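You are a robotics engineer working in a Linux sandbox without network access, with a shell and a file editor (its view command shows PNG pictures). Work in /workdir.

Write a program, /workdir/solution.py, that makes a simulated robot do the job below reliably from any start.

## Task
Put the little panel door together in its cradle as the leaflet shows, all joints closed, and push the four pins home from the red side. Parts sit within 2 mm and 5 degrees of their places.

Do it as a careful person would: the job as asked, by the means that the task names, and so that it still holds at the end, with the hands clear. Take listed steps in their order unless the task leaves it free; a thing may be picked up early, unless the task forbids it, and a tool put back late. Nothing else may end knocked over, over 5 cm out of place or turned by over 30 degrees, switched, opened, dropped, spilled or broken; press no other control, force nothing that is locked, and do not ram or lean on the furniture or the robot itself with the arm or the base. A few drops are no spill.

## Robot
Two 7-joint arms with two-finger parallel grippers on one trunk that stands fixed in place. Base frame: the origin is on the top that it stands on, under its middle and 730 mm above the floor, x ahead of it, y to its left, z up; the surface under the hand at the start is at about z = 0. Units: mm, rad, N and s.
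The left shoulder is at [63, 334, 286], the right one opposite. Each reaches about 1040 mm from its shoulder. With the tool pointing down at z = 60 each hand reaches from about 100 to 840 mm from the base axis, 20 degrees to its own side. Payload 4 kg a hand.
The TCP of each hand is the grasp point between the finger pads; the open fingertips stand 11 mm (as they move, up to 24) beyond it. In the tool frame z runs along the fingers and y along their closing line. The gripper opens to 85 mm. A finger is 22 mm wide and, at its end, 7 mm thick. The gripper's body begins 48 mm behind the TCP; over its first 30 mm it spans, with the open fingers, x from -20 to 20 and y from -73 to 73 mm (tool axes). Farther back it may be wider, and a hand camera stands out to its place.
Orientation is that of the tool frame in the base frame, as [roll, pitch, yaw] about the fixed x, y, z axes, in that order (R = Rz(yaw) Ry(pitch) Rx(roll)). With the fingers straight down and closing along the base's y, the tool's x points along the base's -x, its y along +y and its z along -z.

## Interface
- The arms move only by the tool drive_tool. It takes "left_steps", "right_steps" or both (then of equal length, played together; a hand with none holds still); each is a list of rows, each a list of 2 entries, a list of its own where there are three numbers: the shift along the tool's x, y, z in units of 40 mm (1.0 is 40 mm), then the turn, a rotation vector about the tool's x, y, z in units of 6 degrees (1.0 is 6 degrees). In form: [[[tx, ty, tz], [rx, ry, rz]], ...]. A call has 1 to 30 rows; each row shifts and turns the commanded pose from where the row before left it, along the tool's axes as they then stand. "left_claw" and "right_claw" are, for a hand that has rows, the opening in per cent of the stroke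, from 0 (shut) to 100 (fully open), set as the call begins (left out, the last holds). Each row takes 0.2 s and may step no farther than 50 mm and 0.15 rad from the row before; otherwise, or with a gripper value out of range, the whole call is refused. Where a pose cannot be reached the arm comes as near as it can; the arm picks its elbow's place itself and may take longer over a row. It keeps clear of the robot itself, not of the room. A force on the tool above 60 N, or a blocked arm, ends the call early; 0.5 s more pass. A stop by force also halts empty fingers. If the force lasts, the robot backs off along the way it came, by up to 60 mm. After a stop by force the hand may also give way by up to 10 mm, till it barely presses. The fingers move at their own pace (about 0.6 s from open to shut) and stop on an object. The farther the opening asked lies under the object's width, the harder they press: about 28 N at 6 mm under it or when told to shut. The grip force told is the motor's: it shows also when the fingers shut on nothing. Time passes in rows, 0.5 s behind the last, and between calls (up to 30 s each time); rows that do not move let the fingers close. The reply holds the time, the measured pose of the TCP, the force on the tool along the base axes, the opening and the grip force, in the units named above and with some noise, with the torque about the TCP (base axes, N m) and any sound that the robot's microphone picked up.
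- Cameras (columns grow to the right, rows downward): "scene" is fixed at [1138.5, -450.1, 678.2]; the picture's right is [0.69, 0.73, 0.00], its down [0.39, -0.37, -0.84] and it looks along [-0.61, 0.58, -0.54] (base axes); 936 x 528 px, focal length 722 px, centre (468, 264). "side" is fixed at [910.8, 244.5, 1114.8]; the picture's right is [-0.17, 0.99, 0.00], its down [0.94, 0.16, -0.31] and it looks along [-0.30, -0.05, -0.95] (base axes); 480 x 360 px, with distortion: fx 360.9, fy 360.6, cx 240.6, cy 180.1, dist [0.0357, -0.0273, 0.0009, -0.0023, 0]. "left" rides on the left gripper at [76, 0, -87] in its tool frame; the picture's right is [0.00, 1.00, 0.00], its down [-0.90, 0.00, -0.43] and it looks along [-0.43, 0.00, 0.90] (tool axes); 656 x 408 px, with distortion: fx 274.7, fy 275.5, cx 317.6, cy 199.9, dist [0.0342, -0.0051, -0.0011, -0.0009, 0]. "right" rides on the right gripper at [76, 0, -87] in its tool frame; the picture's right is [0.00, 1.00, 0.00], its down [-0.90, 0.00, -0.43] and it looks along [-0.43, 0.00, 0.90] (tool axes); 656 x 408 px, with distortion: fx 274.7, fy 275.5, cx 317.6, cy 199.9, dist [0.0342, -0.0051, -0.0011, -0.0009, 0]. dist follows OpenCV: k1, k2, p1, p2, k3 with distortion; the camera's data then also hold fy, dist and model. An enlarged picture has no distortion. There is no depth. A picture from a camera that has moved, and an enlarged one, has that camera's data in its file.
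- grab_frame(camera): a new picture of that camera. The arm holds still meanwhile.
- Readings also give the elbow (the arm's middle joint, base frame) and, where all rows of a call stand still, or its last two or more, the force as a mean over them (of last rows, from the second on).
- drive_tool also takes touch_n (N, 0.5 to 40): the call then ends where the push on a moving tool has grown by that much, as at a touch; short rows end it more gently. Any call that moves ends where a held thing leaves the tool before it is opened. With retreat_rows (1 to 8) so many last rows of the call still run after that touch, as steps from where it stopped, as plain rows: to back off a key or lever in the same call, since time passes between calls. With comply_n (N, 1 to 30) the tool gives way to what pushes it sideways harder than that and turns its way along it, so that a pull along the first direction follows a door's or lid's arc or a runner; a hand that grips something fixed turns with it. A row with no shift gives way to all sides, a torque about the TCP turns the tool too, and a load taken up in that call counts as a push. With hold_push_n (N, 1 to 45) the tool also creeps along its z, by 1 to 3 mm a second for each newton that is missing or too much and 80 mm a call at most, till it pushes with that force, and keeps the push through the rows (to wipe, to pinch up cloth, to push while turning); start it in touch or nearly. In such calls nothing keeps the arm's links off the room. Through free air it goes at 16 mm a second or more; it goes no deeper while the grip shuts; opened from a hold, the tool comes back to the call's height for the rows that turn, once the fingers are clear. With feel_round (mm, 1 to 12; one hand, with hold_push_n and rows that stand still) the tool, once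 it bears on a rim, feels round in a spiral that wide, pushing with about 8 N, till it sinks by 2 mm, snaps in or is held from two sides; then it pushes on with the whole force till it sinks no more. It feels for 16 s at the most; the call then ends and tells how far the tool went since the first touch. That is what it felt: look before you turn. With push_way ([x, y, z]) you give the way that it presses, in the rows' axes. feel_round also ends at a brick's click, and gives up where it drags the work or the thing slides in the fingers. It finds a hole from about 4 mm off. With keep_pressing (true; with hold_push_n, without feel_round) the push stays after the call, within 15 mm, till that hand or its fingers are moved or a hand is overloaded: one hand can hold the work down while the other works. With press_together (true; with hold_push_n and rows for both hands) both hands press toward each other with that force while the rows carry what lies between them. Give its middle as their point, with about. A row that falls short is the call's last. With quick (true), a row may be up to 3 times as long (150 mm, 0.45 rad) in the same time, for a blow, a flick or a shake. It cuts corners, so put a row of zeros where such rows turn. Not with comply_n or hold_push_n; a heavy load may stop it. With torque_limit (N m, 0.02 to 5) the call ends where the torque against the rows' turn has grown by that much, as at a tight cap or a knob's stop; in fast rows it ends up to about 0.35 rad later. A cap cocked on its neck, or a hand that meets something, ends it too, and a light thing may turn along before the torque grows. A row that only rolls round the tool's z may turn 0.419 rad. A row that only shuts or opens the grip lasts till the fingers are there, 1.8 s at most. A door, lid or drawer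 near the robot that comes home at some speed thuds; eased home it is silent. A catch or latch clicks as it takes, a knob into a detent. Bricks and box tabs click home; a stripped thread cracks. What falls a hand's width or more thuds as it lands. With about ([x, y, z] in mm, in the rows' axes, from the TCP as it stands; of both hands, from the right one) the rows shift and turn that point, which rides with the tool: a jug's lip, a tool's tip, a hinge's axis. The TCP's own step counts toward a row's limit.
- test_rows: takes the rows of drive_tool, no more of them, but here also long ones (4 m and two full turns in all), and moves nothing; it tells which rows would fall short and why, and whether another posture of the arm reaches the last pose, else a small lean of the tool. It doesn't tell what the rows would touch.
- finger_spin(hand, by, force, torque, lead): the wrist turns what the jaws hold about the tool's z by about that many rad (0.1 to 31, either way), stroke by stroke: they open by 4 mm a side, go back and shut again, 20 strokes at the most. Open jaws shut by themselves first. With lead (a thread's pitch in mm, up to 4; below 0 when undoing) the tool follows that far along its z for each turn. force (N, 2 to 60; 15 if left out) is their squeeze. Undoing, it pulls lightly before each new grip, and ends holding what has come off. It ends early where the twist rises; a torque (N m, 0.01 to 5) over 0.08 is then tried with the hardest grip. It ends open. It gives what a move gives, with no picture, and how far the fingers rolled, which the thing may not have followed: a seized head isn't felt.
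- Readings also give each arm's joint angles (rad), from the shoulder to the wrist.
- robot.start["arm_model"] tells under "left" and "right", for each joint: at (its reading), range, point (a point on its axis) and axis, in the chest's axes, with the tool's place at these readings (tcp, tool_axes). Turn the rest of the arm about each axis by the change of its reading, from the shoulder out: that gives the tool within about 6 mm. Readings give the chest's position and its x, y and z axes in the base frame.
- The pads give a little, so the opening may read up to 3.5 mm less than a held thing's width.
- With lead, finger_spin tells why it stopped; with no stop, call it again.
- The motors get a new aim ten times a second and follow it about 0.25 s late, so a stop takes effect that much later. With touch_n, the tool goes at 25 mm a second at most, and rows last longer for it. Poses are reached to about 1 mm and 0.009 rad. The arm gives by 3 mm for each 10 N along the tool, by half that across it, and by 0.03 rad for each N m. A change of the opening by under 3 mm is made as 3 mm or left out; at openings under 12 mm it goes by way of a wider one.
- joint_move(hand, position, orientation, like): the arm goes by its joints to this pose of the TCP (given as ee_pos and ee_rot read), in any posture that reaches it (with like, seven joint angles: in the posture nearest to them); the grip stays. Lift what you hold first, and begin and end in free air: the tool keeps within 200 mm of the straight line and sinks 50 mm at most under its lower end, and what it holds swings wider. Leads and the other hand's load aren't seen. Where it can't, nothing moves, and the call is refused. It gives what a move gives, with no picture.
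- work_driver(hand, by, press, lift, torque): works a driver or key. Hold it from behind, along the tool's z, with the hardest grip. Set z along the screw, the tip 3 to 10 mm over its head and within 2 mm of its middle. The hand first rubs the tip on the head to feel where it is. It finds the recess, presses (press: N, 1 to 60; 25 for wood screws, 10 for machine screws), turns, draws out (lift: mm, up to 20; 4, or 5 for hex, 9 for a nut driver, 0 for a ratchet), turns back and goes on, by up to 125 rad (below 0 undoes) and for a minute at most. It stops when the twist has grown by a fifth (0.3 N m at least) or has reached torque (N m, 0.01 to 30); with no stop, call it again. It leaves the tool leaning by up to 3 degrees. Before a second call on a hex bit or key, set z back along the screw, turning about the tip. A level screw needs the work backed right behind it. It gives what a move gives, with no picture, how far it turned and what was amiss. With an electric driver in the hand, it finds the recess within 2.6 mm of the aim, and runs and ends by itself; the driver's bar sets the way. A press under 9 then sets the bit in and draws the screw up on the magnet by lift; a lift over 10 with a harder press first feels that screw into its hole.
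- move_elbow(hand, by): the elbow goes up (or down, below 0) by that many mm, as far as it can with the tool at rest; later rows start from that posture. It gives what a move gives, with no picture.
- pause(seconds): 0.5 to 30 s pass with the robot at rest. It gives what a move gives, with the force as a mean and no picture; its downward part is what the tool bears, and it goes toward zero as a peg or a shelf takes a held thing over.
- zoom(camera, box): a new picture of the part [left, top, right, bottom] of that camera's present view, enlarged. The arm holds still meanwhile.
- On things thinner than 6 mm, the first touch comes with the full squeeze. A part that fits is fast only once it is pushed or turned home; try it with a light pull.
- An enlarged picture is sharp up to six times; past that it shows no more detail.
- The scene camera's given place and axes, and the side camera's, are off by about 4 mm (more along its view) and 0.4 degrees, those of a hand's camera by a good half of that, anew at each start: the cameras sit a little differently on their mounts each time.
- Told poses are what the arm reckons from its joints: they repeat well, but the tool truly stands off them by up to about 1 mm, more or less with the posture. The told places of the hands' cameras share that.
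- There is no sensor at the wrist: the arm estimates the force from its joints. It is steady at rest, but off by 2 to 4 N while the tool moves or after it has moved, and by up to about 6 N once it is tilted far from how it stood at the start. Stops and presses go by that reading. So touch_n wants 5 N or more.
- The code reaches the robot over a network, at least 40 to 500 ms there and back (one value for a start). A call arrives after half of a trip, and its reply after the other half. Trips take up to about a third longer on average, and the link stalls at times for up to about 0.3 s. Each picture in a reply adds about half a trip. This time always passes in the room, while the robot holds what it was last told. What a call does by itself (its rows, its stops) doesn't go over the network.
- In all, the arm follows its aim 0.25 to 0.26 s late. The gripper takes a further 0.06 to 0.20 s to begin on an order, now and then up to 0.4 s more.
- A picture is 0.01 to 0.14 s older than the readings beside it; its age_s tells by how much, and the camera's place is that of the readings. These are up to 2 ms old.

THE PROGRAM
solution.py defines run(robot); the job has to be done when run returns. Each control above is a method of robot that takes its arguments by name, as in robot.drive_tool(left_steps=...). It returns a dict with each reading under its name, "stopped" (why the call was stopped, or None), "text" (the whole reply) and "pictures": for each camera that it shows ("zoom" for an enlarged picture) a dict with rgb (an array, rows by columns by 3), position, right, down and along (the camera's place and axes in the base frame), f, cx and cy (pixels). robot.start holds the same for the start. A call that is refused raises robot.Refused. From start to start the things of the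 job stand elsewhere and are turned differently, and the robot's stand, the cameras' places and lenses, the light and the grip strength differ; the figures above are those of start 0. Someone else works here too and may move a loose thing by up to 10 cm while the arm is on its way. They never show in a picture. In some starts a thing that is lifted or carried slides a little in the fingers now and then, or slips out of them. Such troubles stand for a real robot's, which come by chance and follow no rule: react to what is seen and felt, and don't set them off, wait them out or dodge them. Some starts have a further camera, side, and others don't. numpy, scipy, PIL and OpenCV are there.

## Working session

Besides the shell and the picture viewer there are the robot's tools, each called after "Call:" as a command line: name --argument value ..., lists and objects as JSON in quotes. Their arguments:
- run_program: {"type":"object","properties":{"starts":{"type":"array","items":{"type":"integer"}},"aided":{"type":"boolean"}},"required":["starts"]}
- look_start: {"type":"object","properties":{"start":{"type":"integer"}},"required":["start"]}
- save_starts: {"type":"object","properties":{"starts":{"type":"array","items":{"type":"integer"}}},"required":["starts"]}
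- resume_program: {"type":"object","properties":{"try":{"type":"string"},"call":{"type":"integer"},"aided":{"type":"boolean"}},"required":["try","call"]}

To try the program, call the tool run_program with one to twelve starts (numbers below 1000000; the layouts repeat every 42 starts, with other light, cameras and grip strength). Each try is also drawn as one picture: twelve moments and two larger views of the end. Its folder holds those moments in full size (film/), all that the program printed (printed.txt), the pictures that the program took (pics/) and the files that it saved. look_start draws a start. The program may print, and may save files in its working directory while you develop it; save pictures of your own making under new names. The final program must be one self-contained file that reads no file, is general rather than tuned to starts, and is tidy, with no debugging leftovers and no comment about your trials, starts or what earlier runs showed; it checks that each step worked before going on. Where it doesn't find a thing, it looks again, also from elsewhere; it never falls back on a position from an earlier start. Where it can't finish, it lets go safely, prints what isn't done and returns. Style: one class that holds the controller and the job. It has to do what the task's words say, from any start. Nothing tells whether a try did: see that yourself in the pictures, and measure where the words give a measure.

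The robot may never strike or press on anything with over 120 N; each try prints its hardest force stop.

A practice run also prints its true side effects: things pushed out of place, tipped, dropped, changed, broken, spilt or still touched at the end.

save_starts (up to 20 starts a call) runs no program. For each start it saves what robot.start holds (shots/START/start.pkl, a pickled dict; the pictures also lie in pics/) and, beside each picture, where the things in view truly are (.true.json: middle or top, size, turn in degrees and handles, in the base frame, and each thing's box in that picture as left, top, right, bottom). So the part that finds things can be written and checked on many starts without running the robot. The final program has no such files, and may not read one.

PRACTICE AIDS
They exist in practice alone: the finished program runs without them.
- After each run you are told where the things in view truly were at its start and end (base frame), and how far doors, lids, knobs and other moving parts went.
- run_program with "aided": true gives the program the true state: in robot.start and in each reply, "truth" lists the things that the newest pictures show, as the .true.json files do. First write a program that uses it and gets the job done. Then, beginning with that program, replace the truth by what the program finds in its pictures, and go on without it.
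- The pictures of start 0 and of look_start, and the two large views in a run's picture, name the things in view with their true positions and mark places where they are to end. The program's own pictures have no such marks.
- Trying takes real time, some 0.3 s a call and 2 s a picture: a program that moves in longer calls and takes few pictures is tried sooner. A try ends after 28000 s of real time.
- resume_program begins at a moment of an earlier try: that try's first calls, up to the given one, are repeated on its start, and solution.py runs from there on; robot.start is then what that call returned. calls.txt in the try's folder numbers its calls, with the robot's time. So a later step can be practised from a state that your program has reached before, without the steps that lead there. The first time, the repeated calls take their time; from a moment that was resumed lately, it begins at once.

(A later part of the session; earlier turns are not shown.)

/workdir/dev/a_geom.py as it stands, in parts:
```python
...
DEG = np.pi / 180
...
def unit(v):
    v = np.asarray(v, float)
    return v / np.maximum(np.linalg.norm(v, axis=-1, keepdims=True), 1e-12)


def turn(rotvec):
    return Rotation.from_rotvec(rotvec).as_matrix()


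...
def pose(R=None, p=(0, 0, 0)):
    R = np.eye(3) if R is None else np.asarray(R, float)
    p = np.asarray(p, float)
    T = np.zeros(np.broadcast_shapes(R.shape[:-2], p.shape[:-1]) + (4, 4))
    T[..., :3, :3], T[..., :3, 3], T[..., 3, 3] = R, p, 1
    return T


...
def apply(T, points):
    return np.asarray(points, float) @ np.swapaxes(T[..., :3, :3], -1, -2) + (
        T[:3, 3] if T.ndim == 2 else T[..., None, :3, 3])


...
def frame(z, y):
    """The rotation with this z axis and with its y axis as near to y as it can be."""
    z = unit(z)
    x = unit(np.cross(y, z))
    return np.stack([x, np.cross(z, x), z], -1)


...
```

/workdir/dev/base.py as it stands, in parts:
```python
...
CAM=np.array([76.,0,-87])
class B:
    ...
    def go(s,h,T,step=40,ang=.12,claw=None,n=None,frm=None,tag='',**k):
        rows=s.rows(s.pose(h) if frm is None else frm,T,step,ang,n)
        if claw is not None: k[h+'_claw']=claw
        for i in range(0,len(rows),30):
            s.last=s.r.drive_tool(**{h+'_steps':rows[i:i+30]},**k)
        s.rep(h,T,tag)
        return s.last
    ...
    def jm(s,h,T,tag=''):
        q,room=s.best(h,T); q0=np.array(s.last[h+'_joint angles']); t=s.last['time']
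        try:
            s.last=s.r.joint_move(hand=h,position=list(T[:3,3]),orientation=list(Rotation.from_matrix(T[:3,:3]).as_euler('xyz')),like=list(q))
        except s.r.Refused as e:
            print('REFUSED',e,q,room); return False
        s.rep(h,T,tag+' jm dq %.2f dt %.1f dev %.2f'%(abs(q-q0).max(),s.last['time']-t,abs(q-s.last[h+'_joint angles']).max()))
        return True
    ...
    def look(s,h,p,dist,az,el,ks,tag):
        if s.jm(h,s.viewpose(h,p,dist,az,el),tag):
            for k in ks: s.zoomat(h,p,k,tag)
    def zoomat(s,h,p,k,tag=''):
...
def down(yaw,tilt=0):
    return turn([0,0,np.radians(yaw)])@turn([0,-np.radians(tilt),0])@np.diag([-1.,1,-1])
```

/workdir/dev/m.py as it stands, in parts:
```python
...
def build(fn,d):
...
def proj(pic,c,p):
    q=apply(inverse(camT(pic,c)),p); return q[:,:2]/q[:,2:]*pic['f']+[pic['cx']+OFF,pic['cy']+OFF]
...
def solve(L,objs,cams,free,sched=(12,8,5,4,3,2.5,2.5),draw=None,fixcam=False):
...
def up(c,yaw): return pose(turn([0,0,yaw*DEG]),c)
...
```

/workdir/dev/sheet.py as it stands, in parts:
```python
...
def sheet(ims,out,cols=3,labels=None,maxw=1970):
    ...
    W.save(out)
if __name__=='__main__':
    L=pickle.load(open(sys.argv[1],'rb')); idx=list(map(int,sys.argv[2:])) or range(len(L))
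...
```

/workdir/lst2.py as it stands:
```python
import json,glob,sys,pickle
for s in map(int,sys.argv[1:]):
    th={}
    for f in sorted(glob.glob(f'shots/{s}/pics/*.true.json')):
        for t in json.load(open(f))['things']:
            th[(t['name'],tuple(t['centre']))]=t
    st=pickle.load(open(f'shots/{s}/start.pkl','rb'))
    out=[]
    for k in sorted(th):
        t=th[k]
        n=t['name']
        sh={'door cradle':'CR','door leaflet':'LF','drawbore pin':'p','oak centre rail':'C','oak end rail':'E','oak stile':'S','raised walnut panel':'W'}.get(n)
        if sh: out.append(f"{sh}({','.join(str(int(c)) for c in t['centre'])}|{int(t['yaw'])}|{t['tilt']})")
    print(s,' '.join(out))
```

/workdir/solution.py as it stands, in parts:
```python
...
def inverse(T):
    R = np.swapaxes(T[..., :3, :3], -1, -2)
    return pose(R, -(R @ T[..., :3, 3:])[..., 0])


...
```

View /workdir/pics/a.png

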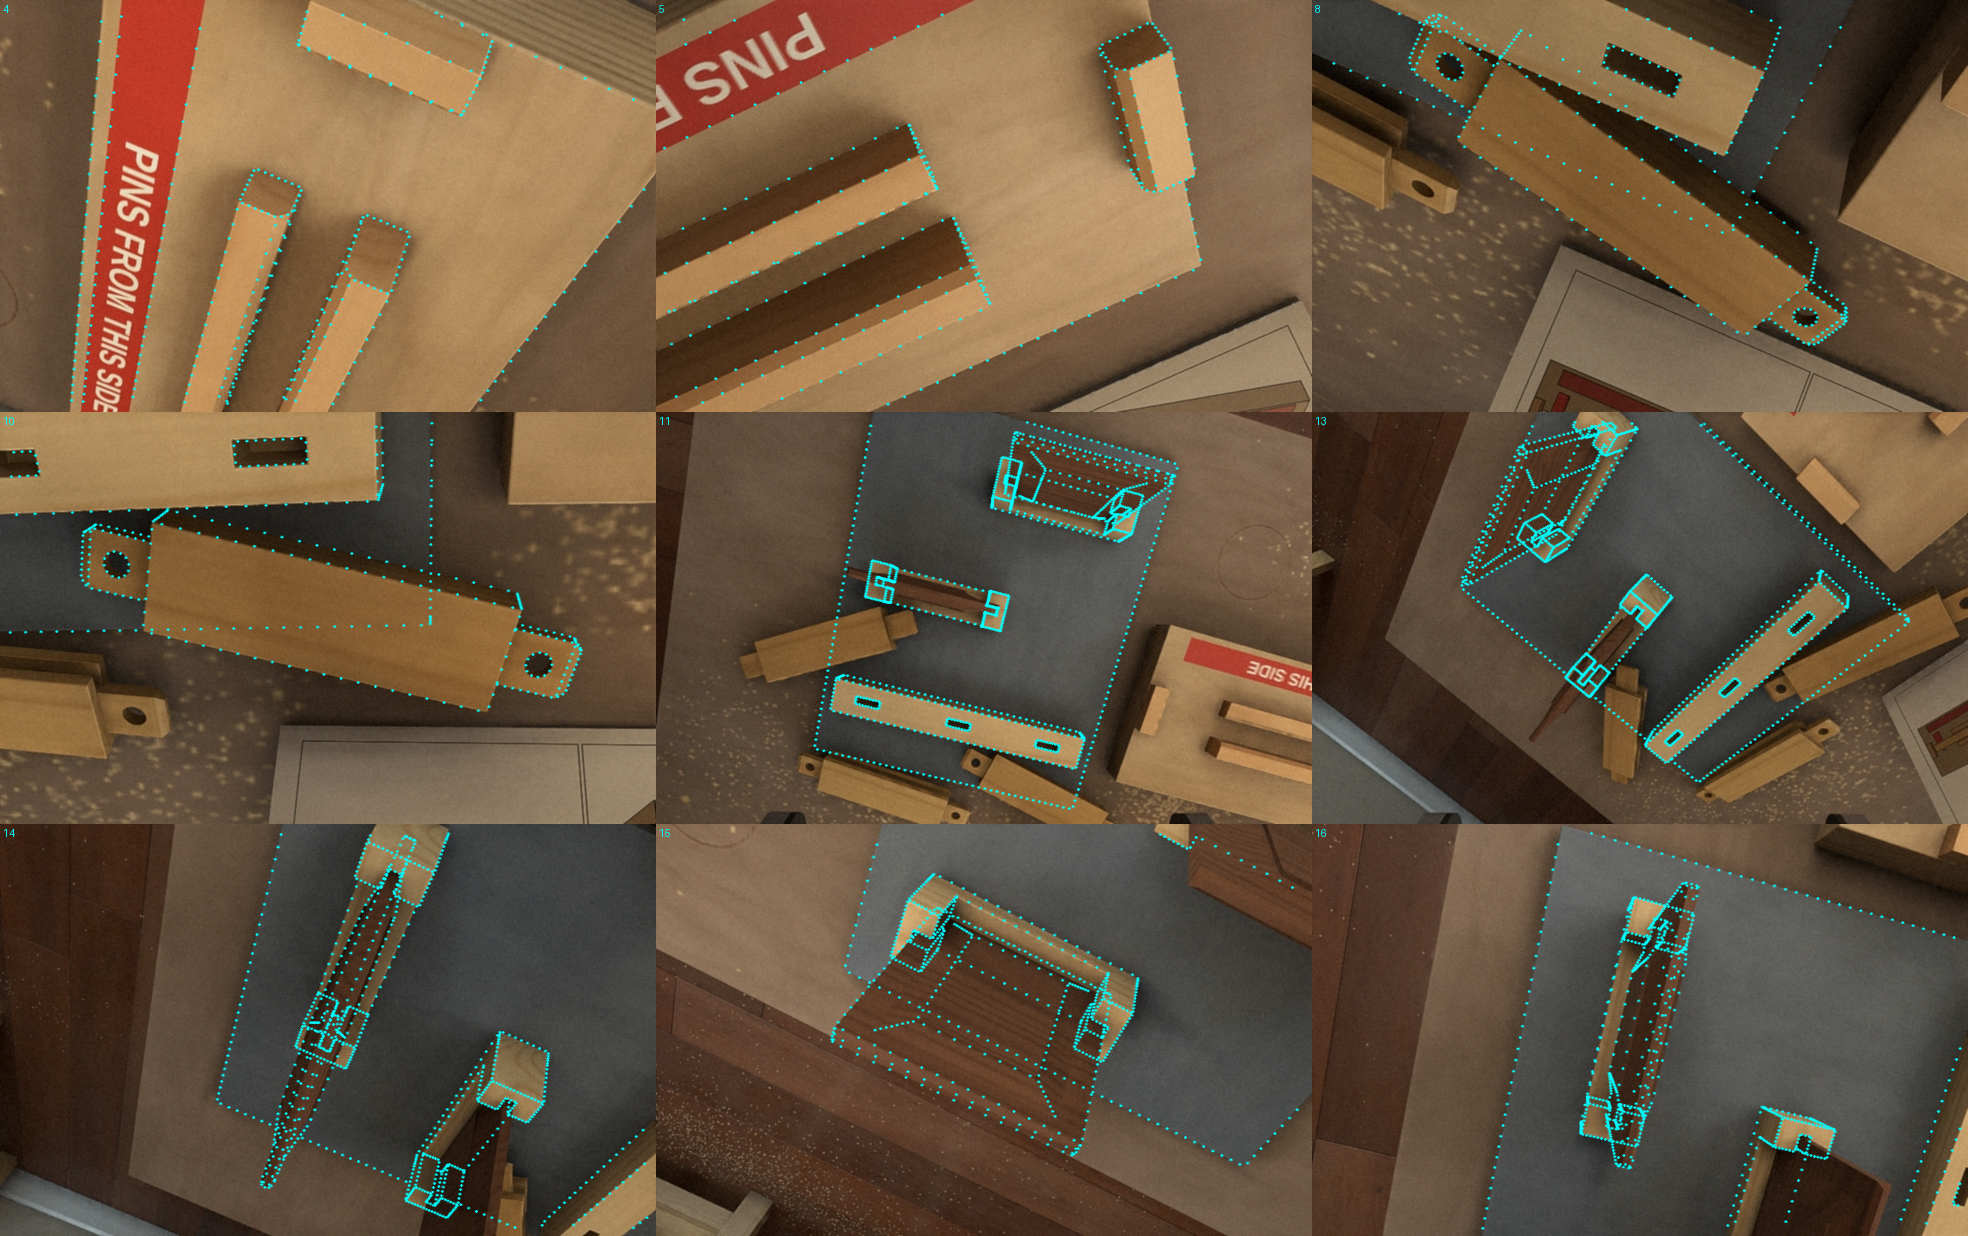

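```bash
cd /workdir; cat > dev/m2.py <<'EOF'
exec(open('/workdir/dev/m.py').read())
L=pickle.load(open('/workdir/runs/005_start3/log.pkl','rb'))
cams={'right':np.zeros(6)}
ds=dict(g=3.2,md=26,gd=7,e=127,m=10.4,m2=106.5,hx=117,hz=6,hr=3.7)
db=dict(r0=-87.5,r1=-62.5,rl=125,rh=35,hx=-75,hy=70,hr=4)
o=[[stile,ds,up([536,-76,27],-178),list(range(18,25))],[sboard,db,up([539,-161,0],92),list(range(18,22))]]
solve(L,o,cams,{},(12,8,5))
solve(L,o,cams,{stile:list(ds),sboard:list(db)},(8,6,5,4,3,3,2.5,2.5))
EOF
python3 dev/m2.py 2>&1 | tail -4
cat dev/a_geom.py dev/base.py > solution.py; cat >> solution.py <<'EOF'
def run(robot):
    b=B(robot); t0=time.time()
    # right hand hangs still; left camera looks at it side-on
    def view(h,C,target,up,k,tag):
        d=unit(np.array(target)-C); R=frame(d,np.cross(d,up))@turn([0,14*DEG,0])
        T=pose(R,C-R@CAM)
        if b.jm(h,T,tag): b.zoomat(h,target,k,tag)
    b.go('right',pose(down(0),[480,-200,400]))
    tgt=np.array([470,-200,500.])
    view('left',np.array([470,330,560.]),tgt,-Z,1.5,'side')
    b.go('right',pose(down(0),[480,-200,400]),claw=0,n=6); b.zoomat('left',tgt,1.5,'side0')
    b.jm('right',pose(down(90),[480,-200,400]))
    for c in (0,21,45,100):
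        b.go('right',b.pose('right'),claw=c,n=6); b.zoomat('left',[480,-200,440],3,'front%d'%c)
        if c in(21,100): b.zoomat('left',tgt,1.5,'front%d'%c)
    b.r.zoom(camera='right',box=[0,0,656,408])
    b.jm('left',pose(down(0),[450,400,380]))
    b.jm('right',pose(down(0),[450,-200,380]))
    for az,el in((0,0),(180,30),(-90,30)): b.look('right',[545,-105,16] if az==0 else [613,-189,17],200,az,el,[5],'pin')
    b.jm('right',pose(down(0),[450,-300,380]))
    for T in (pose(down(0,-10),[400,200,480]),pose(down(-60,10),[300,520,400]),pose(down(170,10),[520,200,400])):
        if b.jm('left',T): b.zoomat('left',[261,194,133],1.0,'leaflet')
    print(time.time()-t0)
EOF
```

```text
res mm [(18, 0.22), (19, 0.33), (20, 0.27), (21, 0.23), (22, 0.1), (23, 0.08), (24, 0.05), (18, 0.17), (19, 0.19), (20, 0.2), (21, 0.23)]
stile [535.26 -75.6   26.63] [   0.05   -0.05 -177.64] {'g': 3.05, 'md': 28.35, 'gd': 7.67, 'e': 126.99, 'm': 10.08, 'm2': 107.2, 'hx': 116.87, 'hz': 6.01, 'hr': 4.01}
sboard [ 538.53 -160.82   -0.82] [ 0.09  0.45 92.32] {'r0': -88.39, 'r1': -61.95, 'rl': 125.03, 'rh': 35.15, 'hx': -75.19, 'hy': 70.01, 'hr': 3.56}
right [ 0.06 -2.04  1.6 ] [ 0.08 -0.1  -0.05]
```

Call:
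run_program --starts '[3]'

```text
start 3: the program ran to its end; ended at 111 s after 32 calls; force stops 0; side effects: none; picture: runs/006_start3/film.png
truly, at the start (base frame, mm): door cradle middle [510.0, 180.0, 32.0], turned 90.0 degrees; oak stile middle [536.0, -76.0, 27.0], turned -178.0 degrees; oak stile middle [539.0, -146.0, 27.0], turned -178.0 degrees; drawbore pin middle [545.0, -105.0, 16.0], turned -76.0 degrees; drawbore pin middle [613.0, -189.0, 17.0], turned 76.0 degrees; drawbore pin middle [652.0, -178.0, 16.0], turned -9.0 degrees; drawbore pin middle [466.0, -260.0, 17.0], turned 93.0 degrees; oak end rail middle [402.0, 383.0, 18.0], turned 167.0 degrees; oak centre rail middle [486.0, 605.0, 18.0], turned 29.0 degrees; oak end rail middle [369.0, 528.0, 14.0], turned -5.0 degrees; raised walnut panel middle [648.0, 441.0, 78.0], turned 91.0 degrees; raised walnut panel middle [551.0, 519.0, 78.0], turned 91.0 degrees; door leaflet middle [261.0, 194.0, 133.0], turned 91.0 degrees; rail and panel board middle [547.0, 479.0, 25.0], turned 91.0 degrees; stile and pin board middle [539.0, -161.0, 18.0], turned 92.0 degrees
truly, at the end (base frame, mm): door cradle middle [510.0, 180.0, 32.0], turned 90.0 degrees; oak stile middle [536.0, -76.0, 27.0], turned -178.0 degrees; oak stile middle [539.0, -146.0, 27.0], turned -178.0 degrees; drawbore pin middle [545.0, -105.0, 16.0], turned -76.0 degrees; drawbore pin middle [613.0, -189.0, 17.0], turned 76.0 degrees; drawbore pin middle [652.0, -178.0, 16.0], turned -9.0 degrees; drawbore pin middle [466.0, -260.0, 17.0], turned 93.0 degrees; oak end rail middle [402.0, 383.0, 18.0], turned 167.0 degrees; oak centre rail middle [486.0, 605.0, 18.0], turned 29.0 degrees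; oak end rail middle [369.0, 528.0, 14.0], turned -5.0 degrees; raised walnut panel middle [648.0, 441.0, 78.0], turned 91.0 degrees; raised walnut panel middle [551.0, 519.0, 78.0], turned 91.0 degrees; stile and pin board middle [539.0, -161.0, 18.0], turned 92.0 degrees; door leaflet middle [261.0, 194.0, 133.0], turned 91.0 degrees; orange featherboard middle [316.0, -410.0, 7.0], turned -179.0 degrees; new featherboard middle [316.0, -505.0, 7.0], turned 176.0 degrees
 right t 1.7 err [ 0.  -0.5  0.3] [ 0.09  0.11 -0.02] F [0.3, -0.6, 0.2] op 85.3 0.0  []
side jm dq 4.18 dt 12.7 dev 0.08 left t 14.4 err [-0.1   0.38  0.1 ] [-0.02 -0.39 -0.03] F [0.9, 1.4, 2.1] op 85.3 0.1  []
 right t 16.9 err [-0.3  0.   0.3] [ 0.03 -0.   -0.02] F [0.2, -0.6, 0.2] op 0.0 24.6  []
 jm dq 4.69 dt 14.3 dev 0.01 right t 31.2 err [ 0.  -0.1 -0.2] [-0.11 -0.09  0.1 ] F [0.5, -0.4, 1.1] op 0.0 24.2  []
 right t 33.0 err [ 0.  -0.1  0. ] [ 0.   -0.11  0.  ] F [0.4, -0.4, 1.0] op 0.0 24.2  []
 right t 35.1 err [0. 0. 0.] [0. 0. 0.] F [0.4, -0.4, 1.0] op 18.0 0.1  []
 right t 37.5 err [0.1 0.  0. ] [0. 0. 0.] F [0.5, -0.3, 1.0] op 38.0 0.0  []
 right t 40.2 err [0. 0. 0.] [0. 0. 0.] F [0.5, -0.3, 1.0] op 85.3 0.0  []
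 jm dq 2.09 dt 6.4 dev 0.04 left t 46.6 err [0.1 0.  0. ] [ 0.02 -0.23 -0.21] F [0.2, -0.6, -0.2] op 85.3 0.0  []
 jm dq 4.54 dt 13.8 dev 0.02 right t 60.4 err [ 0.2  0.3 -0.5] [-0.03  0.23 -0.03] F [1.0, -0.5, 0.4] op 85.3 0.0  []
pin jm dq 0.59 dt 2.2 dev 0.01 right t 62.6 err [ 0.42 -0.32 -0.3 ] [0.04 0.09 0.11] F [0.4, -1.5, -0.1] op 85.3 0.0  []
pin jm dq 0.63 dt 2.7 dev 0.06 right t 65.3 err [ 0.54 -0.5   0.55] [-0.09  0.01  0.29] F [0.2, -1.4, 0.6] op 85.3 0.1  []
pin jm dq 1.83 dt 6.1 dev 0.02 right t 71.4 err [-0.05 -0.05  0.28] [-0.05 -0.11 -0.01] F [1.2, -0.6, 0.2] op 85.3 0.1  []
 jm dq 1.91 dt 6.4 dev 0.05 right t 77.8 err [-0.2  0.1 -0.3] [0.09 0.29 0.02] F [-0.3, -1.2, -1.5] op 85.3 0.1  []
 jm dq 5.50 dt 16.5 dev 0.04 left t 94.3 err [ 0.6  0.2 -0.4] [0.32 0.03 0.26] F [-0.4, 2.5, 1.1] op 85.3 0.0  []
 jm dq 4.05 dt 12.5 dev 0.30 left t 106.8 err [ 0.  -0.1  0.2] [-0.07 -0.27 -0.16] F [1.6, 1.4, 1.0] op 85.3 0.0  []
 jm dq 1.15 dt 4.2 dev 0.03 left t 111.0 err [-0.1 -0.5 -0.5] [ 0.18 -0.12 -0.06] F [1.2, 2.5, 1.2] op 85.3 0.0  []
93.84756135940552
```

```bash
cd /workdir; cat > dev/m3.py <<'EOF'
exec(open('/workdir/dev/m.py').read())
L=pickle.load(open('/workdir/runs/006_start3/log.pkl','rb'))
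print([(i,p['tag']) for i,p in enumerate(L)])
def ortho(pic,T,u,v,ur,vr,s,off=np.zeros(3)):
    a,b=np.meshgrid(np.arange(ur[0],ur[1],1/s),np.arange(vr[0],vr[1],1/s))
    w=apply(T,(a[...,None]*u+b[...,None]*v+off).reshape(-1,3)); uv=proj(pic,np.zeros(6),w).reshape(a.shape+(2,)).astype(np.float32)
    im=cv2.remap(pic['rgb'],uv[...,0],uv[...,1],cv2.INTER_CUBIC); im=(255*(im/255.)**.6).astype(np.uint8)
    for x in range(-400,400,20):
        if ur[0]<=x<ur[1]: c=int((x-ur[0])*s); im[::4,c]=(0,255,255); cv2.putText(im,str(x),(c,10),0,.3,(255,0,255))
        if vr[0]<=x<vr[1]: c=int((x-vr[0])*s); im[c,::4]=(0,255,255); cv2.putText(im,str(x),(0,c),0,.3,(255,0,255))
    return im
if __name__=='__main__':
  ims=[ortho(L[i],L[i]['tools']['right'],Y,Z,(-90,90),(-130,40),2.7) for i in(2,3,5,6)]
  a=np.hstack(ims)
  b=np.hstack([ortho(L[0],L[0]['tools']['right'],X,Z,(-140,150),(-330,40),1.6),ortho(L[1],L[1]['tools']['right'],X,Z,(-70,120),(-150,40),3.116)[:592],ortho(L[7],L[7]['tools']['right'],Y,Z,(-140,140),(-330,40),1.6)])
  W=np.zeros((a.shape[0]+b.shape[0],a.shape[1],3),np.uint8); W[:len(a)]=a; W[len(a):,:b.shape[1]]=b
  cv2.imwrite('/workdir/pics/a.png',W[...,::-1])
  sheet([p['rgb'] for p in L[8:]],'/workdir/pics/b.png',3,list(range(8,len(L))))
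EOF
python3 dev/m3.py
```

```text
[(0, 'side'), (1, 'side0'), (2, 'front0'), (3, 'front21'), (4, 'front21'), (5, 'front45'), (6, 'front100'), (7, 'front100'), (8, 'pin'), (9, 'pin'), (10, 'pin'), (11, 'leaflet'), (12, 'leaflet'), (13, 'leaflet')]
```

View /workdir/pics/a.png

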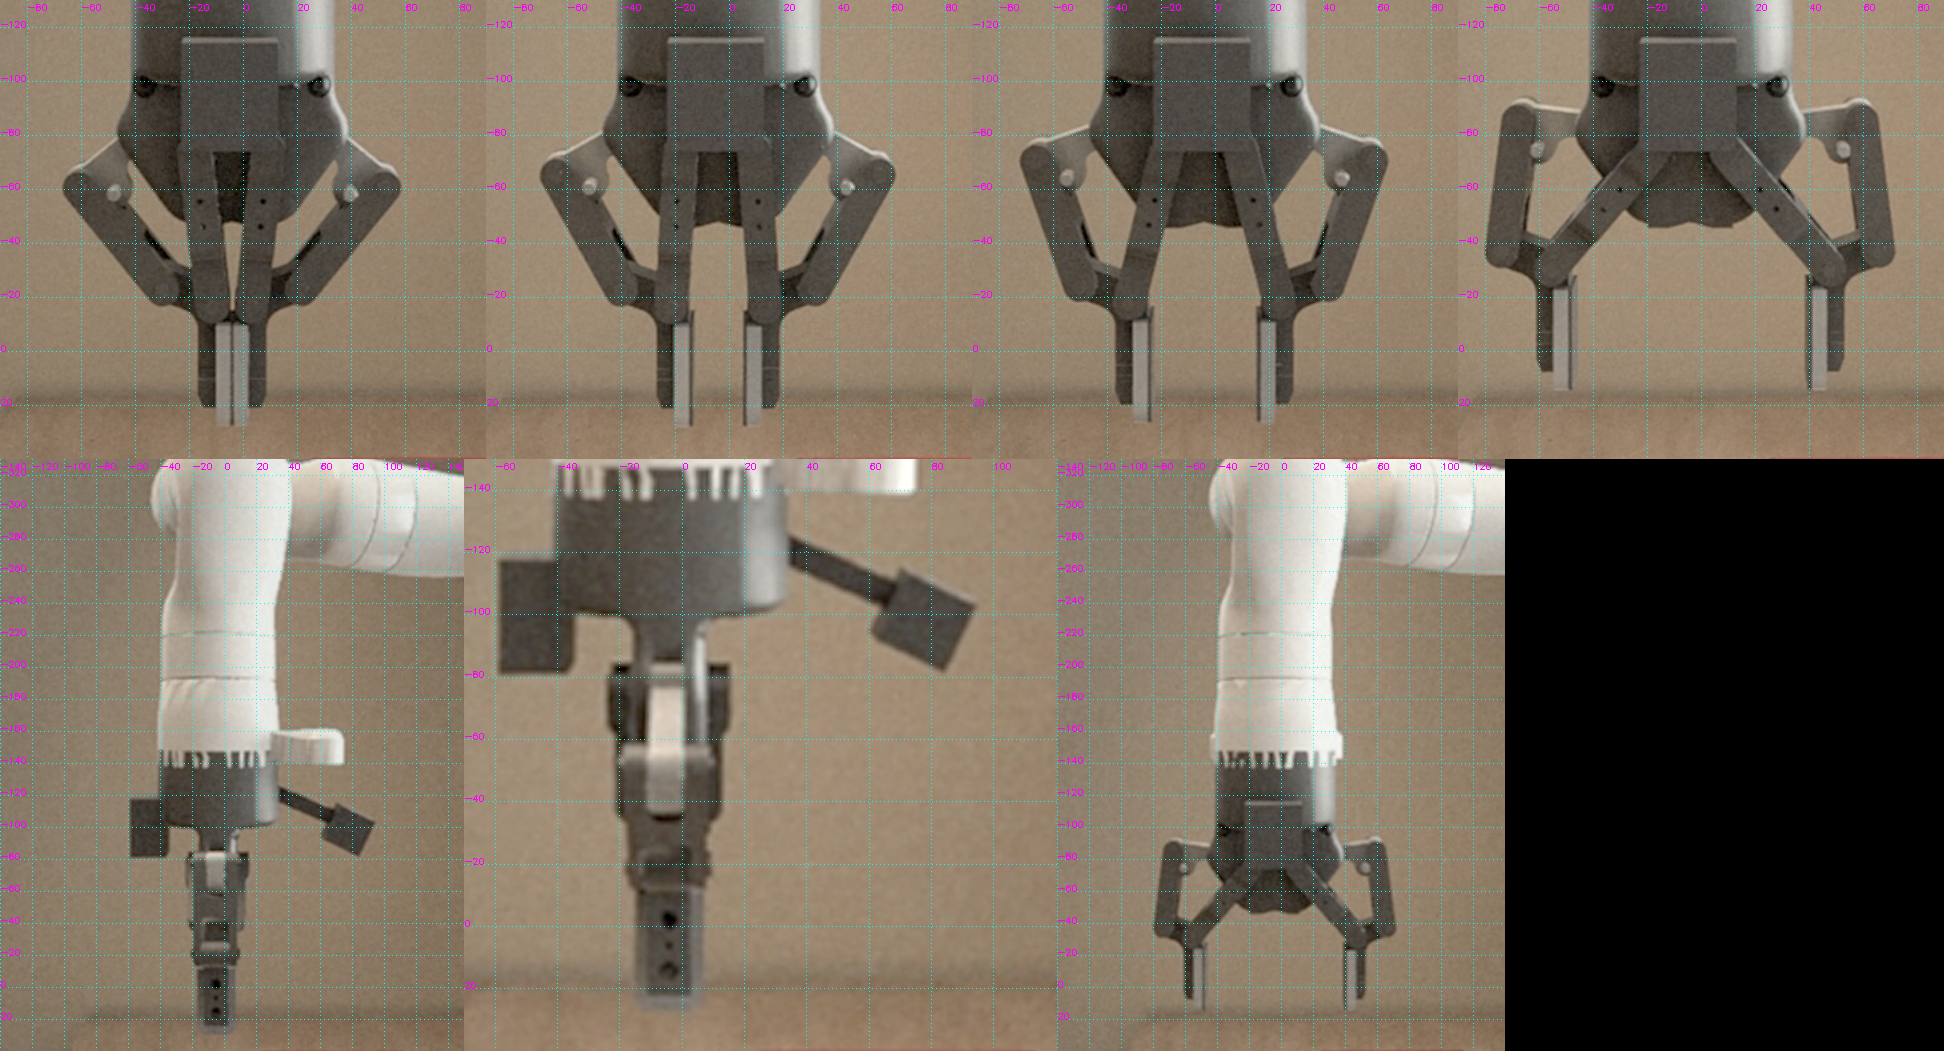

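View /workdir/pics/b.png

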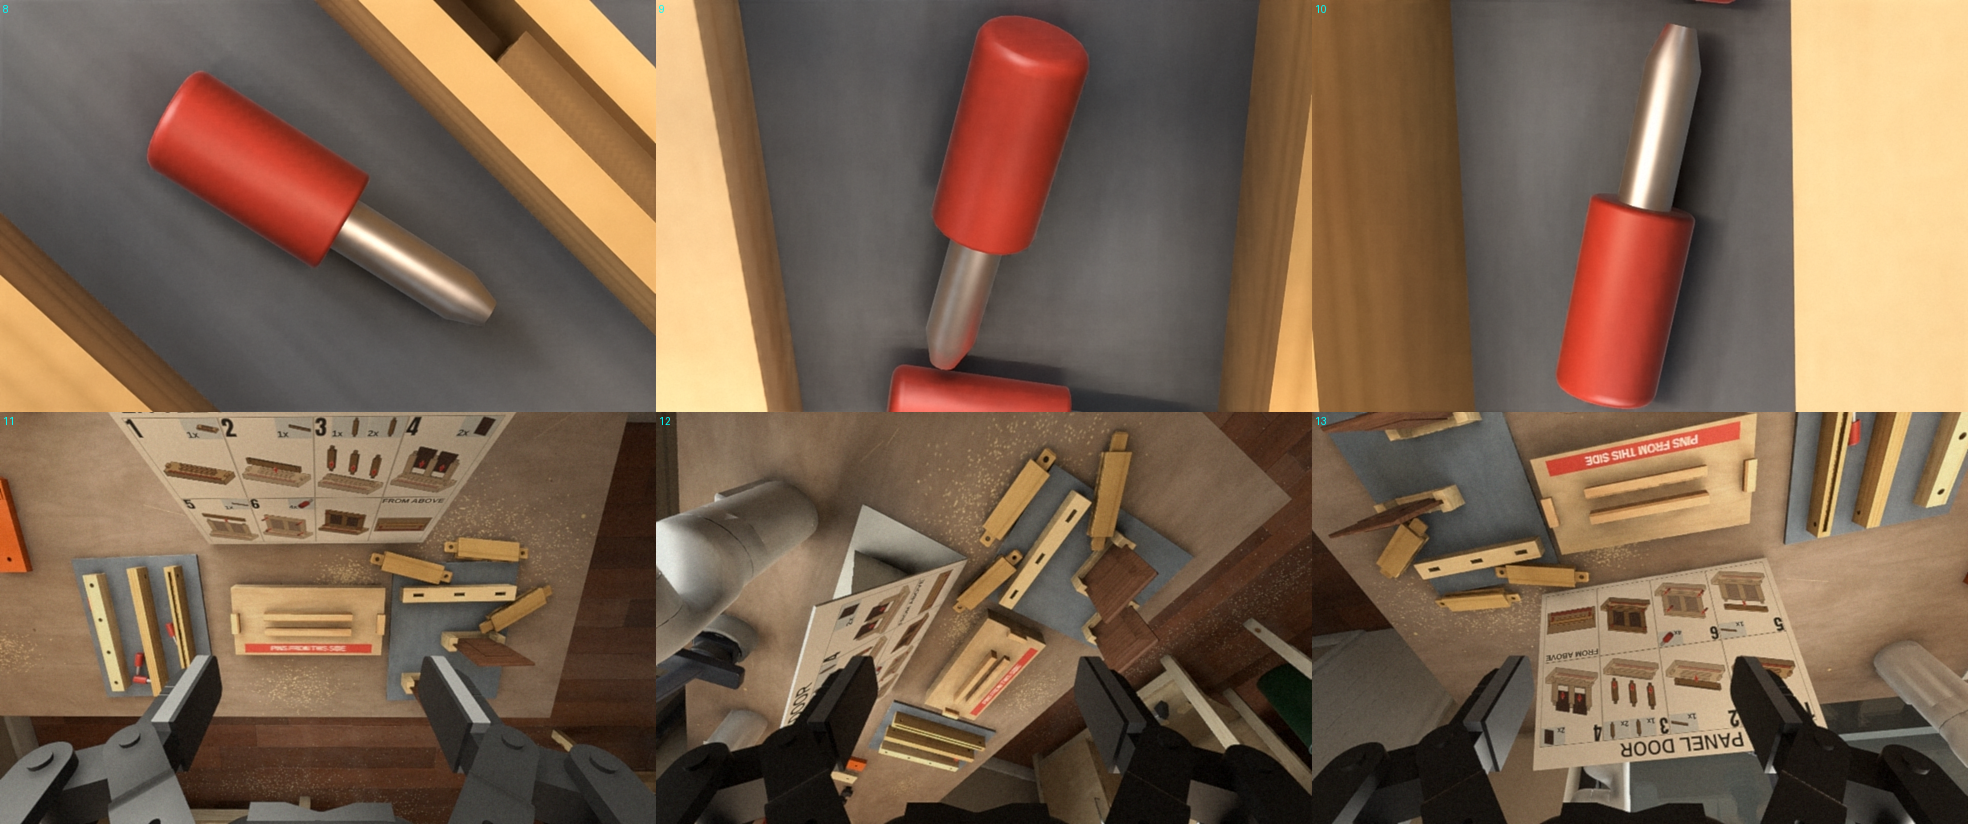

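```bash
cd /workdir; cat > dev/m4.py <<'EOF'
exec(open('/workdir/dev/m.py').read())
L=pickle.load(open('/workdir/runs/006_start3/log.pkl','rb'))
def ray(u,v):
    i=8+int(v//412)*3+int(u//656); u%=656; v%=412
    p=L[i]; d=p['along']+p['right']*(u-p['cx'])/p['f']+p['down']*(v-p['cy'])/p['f']
    return p['position'],unit(d)
def tri(*uv):
    A=0;b=0
    for u,v in uv:
        o,d=ray(u,v); M=np.eye(3)-np.outer(d,d); A=A+M; b=b+M@o
    return np.linalg.solve(A,b)
def onz(u,v,z):
    o,d=ray(u,v); return o+d*(z-o[2])/d[2]
T=inverse(up([261,194,0],91))
for n,p in dict(f1=onz(211,545,1),f2=onz(428,541,1),f2b=onz(966,557,1),back=onz(863,505,1),top=tri((813,607),(1535,770)),top2=onz(1535,770,264),brace=onz(855,550,2)).items(): print(n,apply(T,p))
print('table edge',onz(300,717,0),onz(550,716,0),onz(620,415,0))
EOF
python3 dev/m4.py
```

```text
f1 [-204.78  -96.59    1.  ]
f2 [226.13 -94.95   1.  ]
f2b [211.1  -93.71   1.  ]
back [211.23  93.97   1.  ]
top [209.73  55.73 263.36]
top2 [209.13  55.34 264.  ]
brace [129.21  84.56   2.  ]
table edge [756.26 162.22   0.  ] [753.56 755.65   0.  ] [132.52 742.71   0.  ]
```

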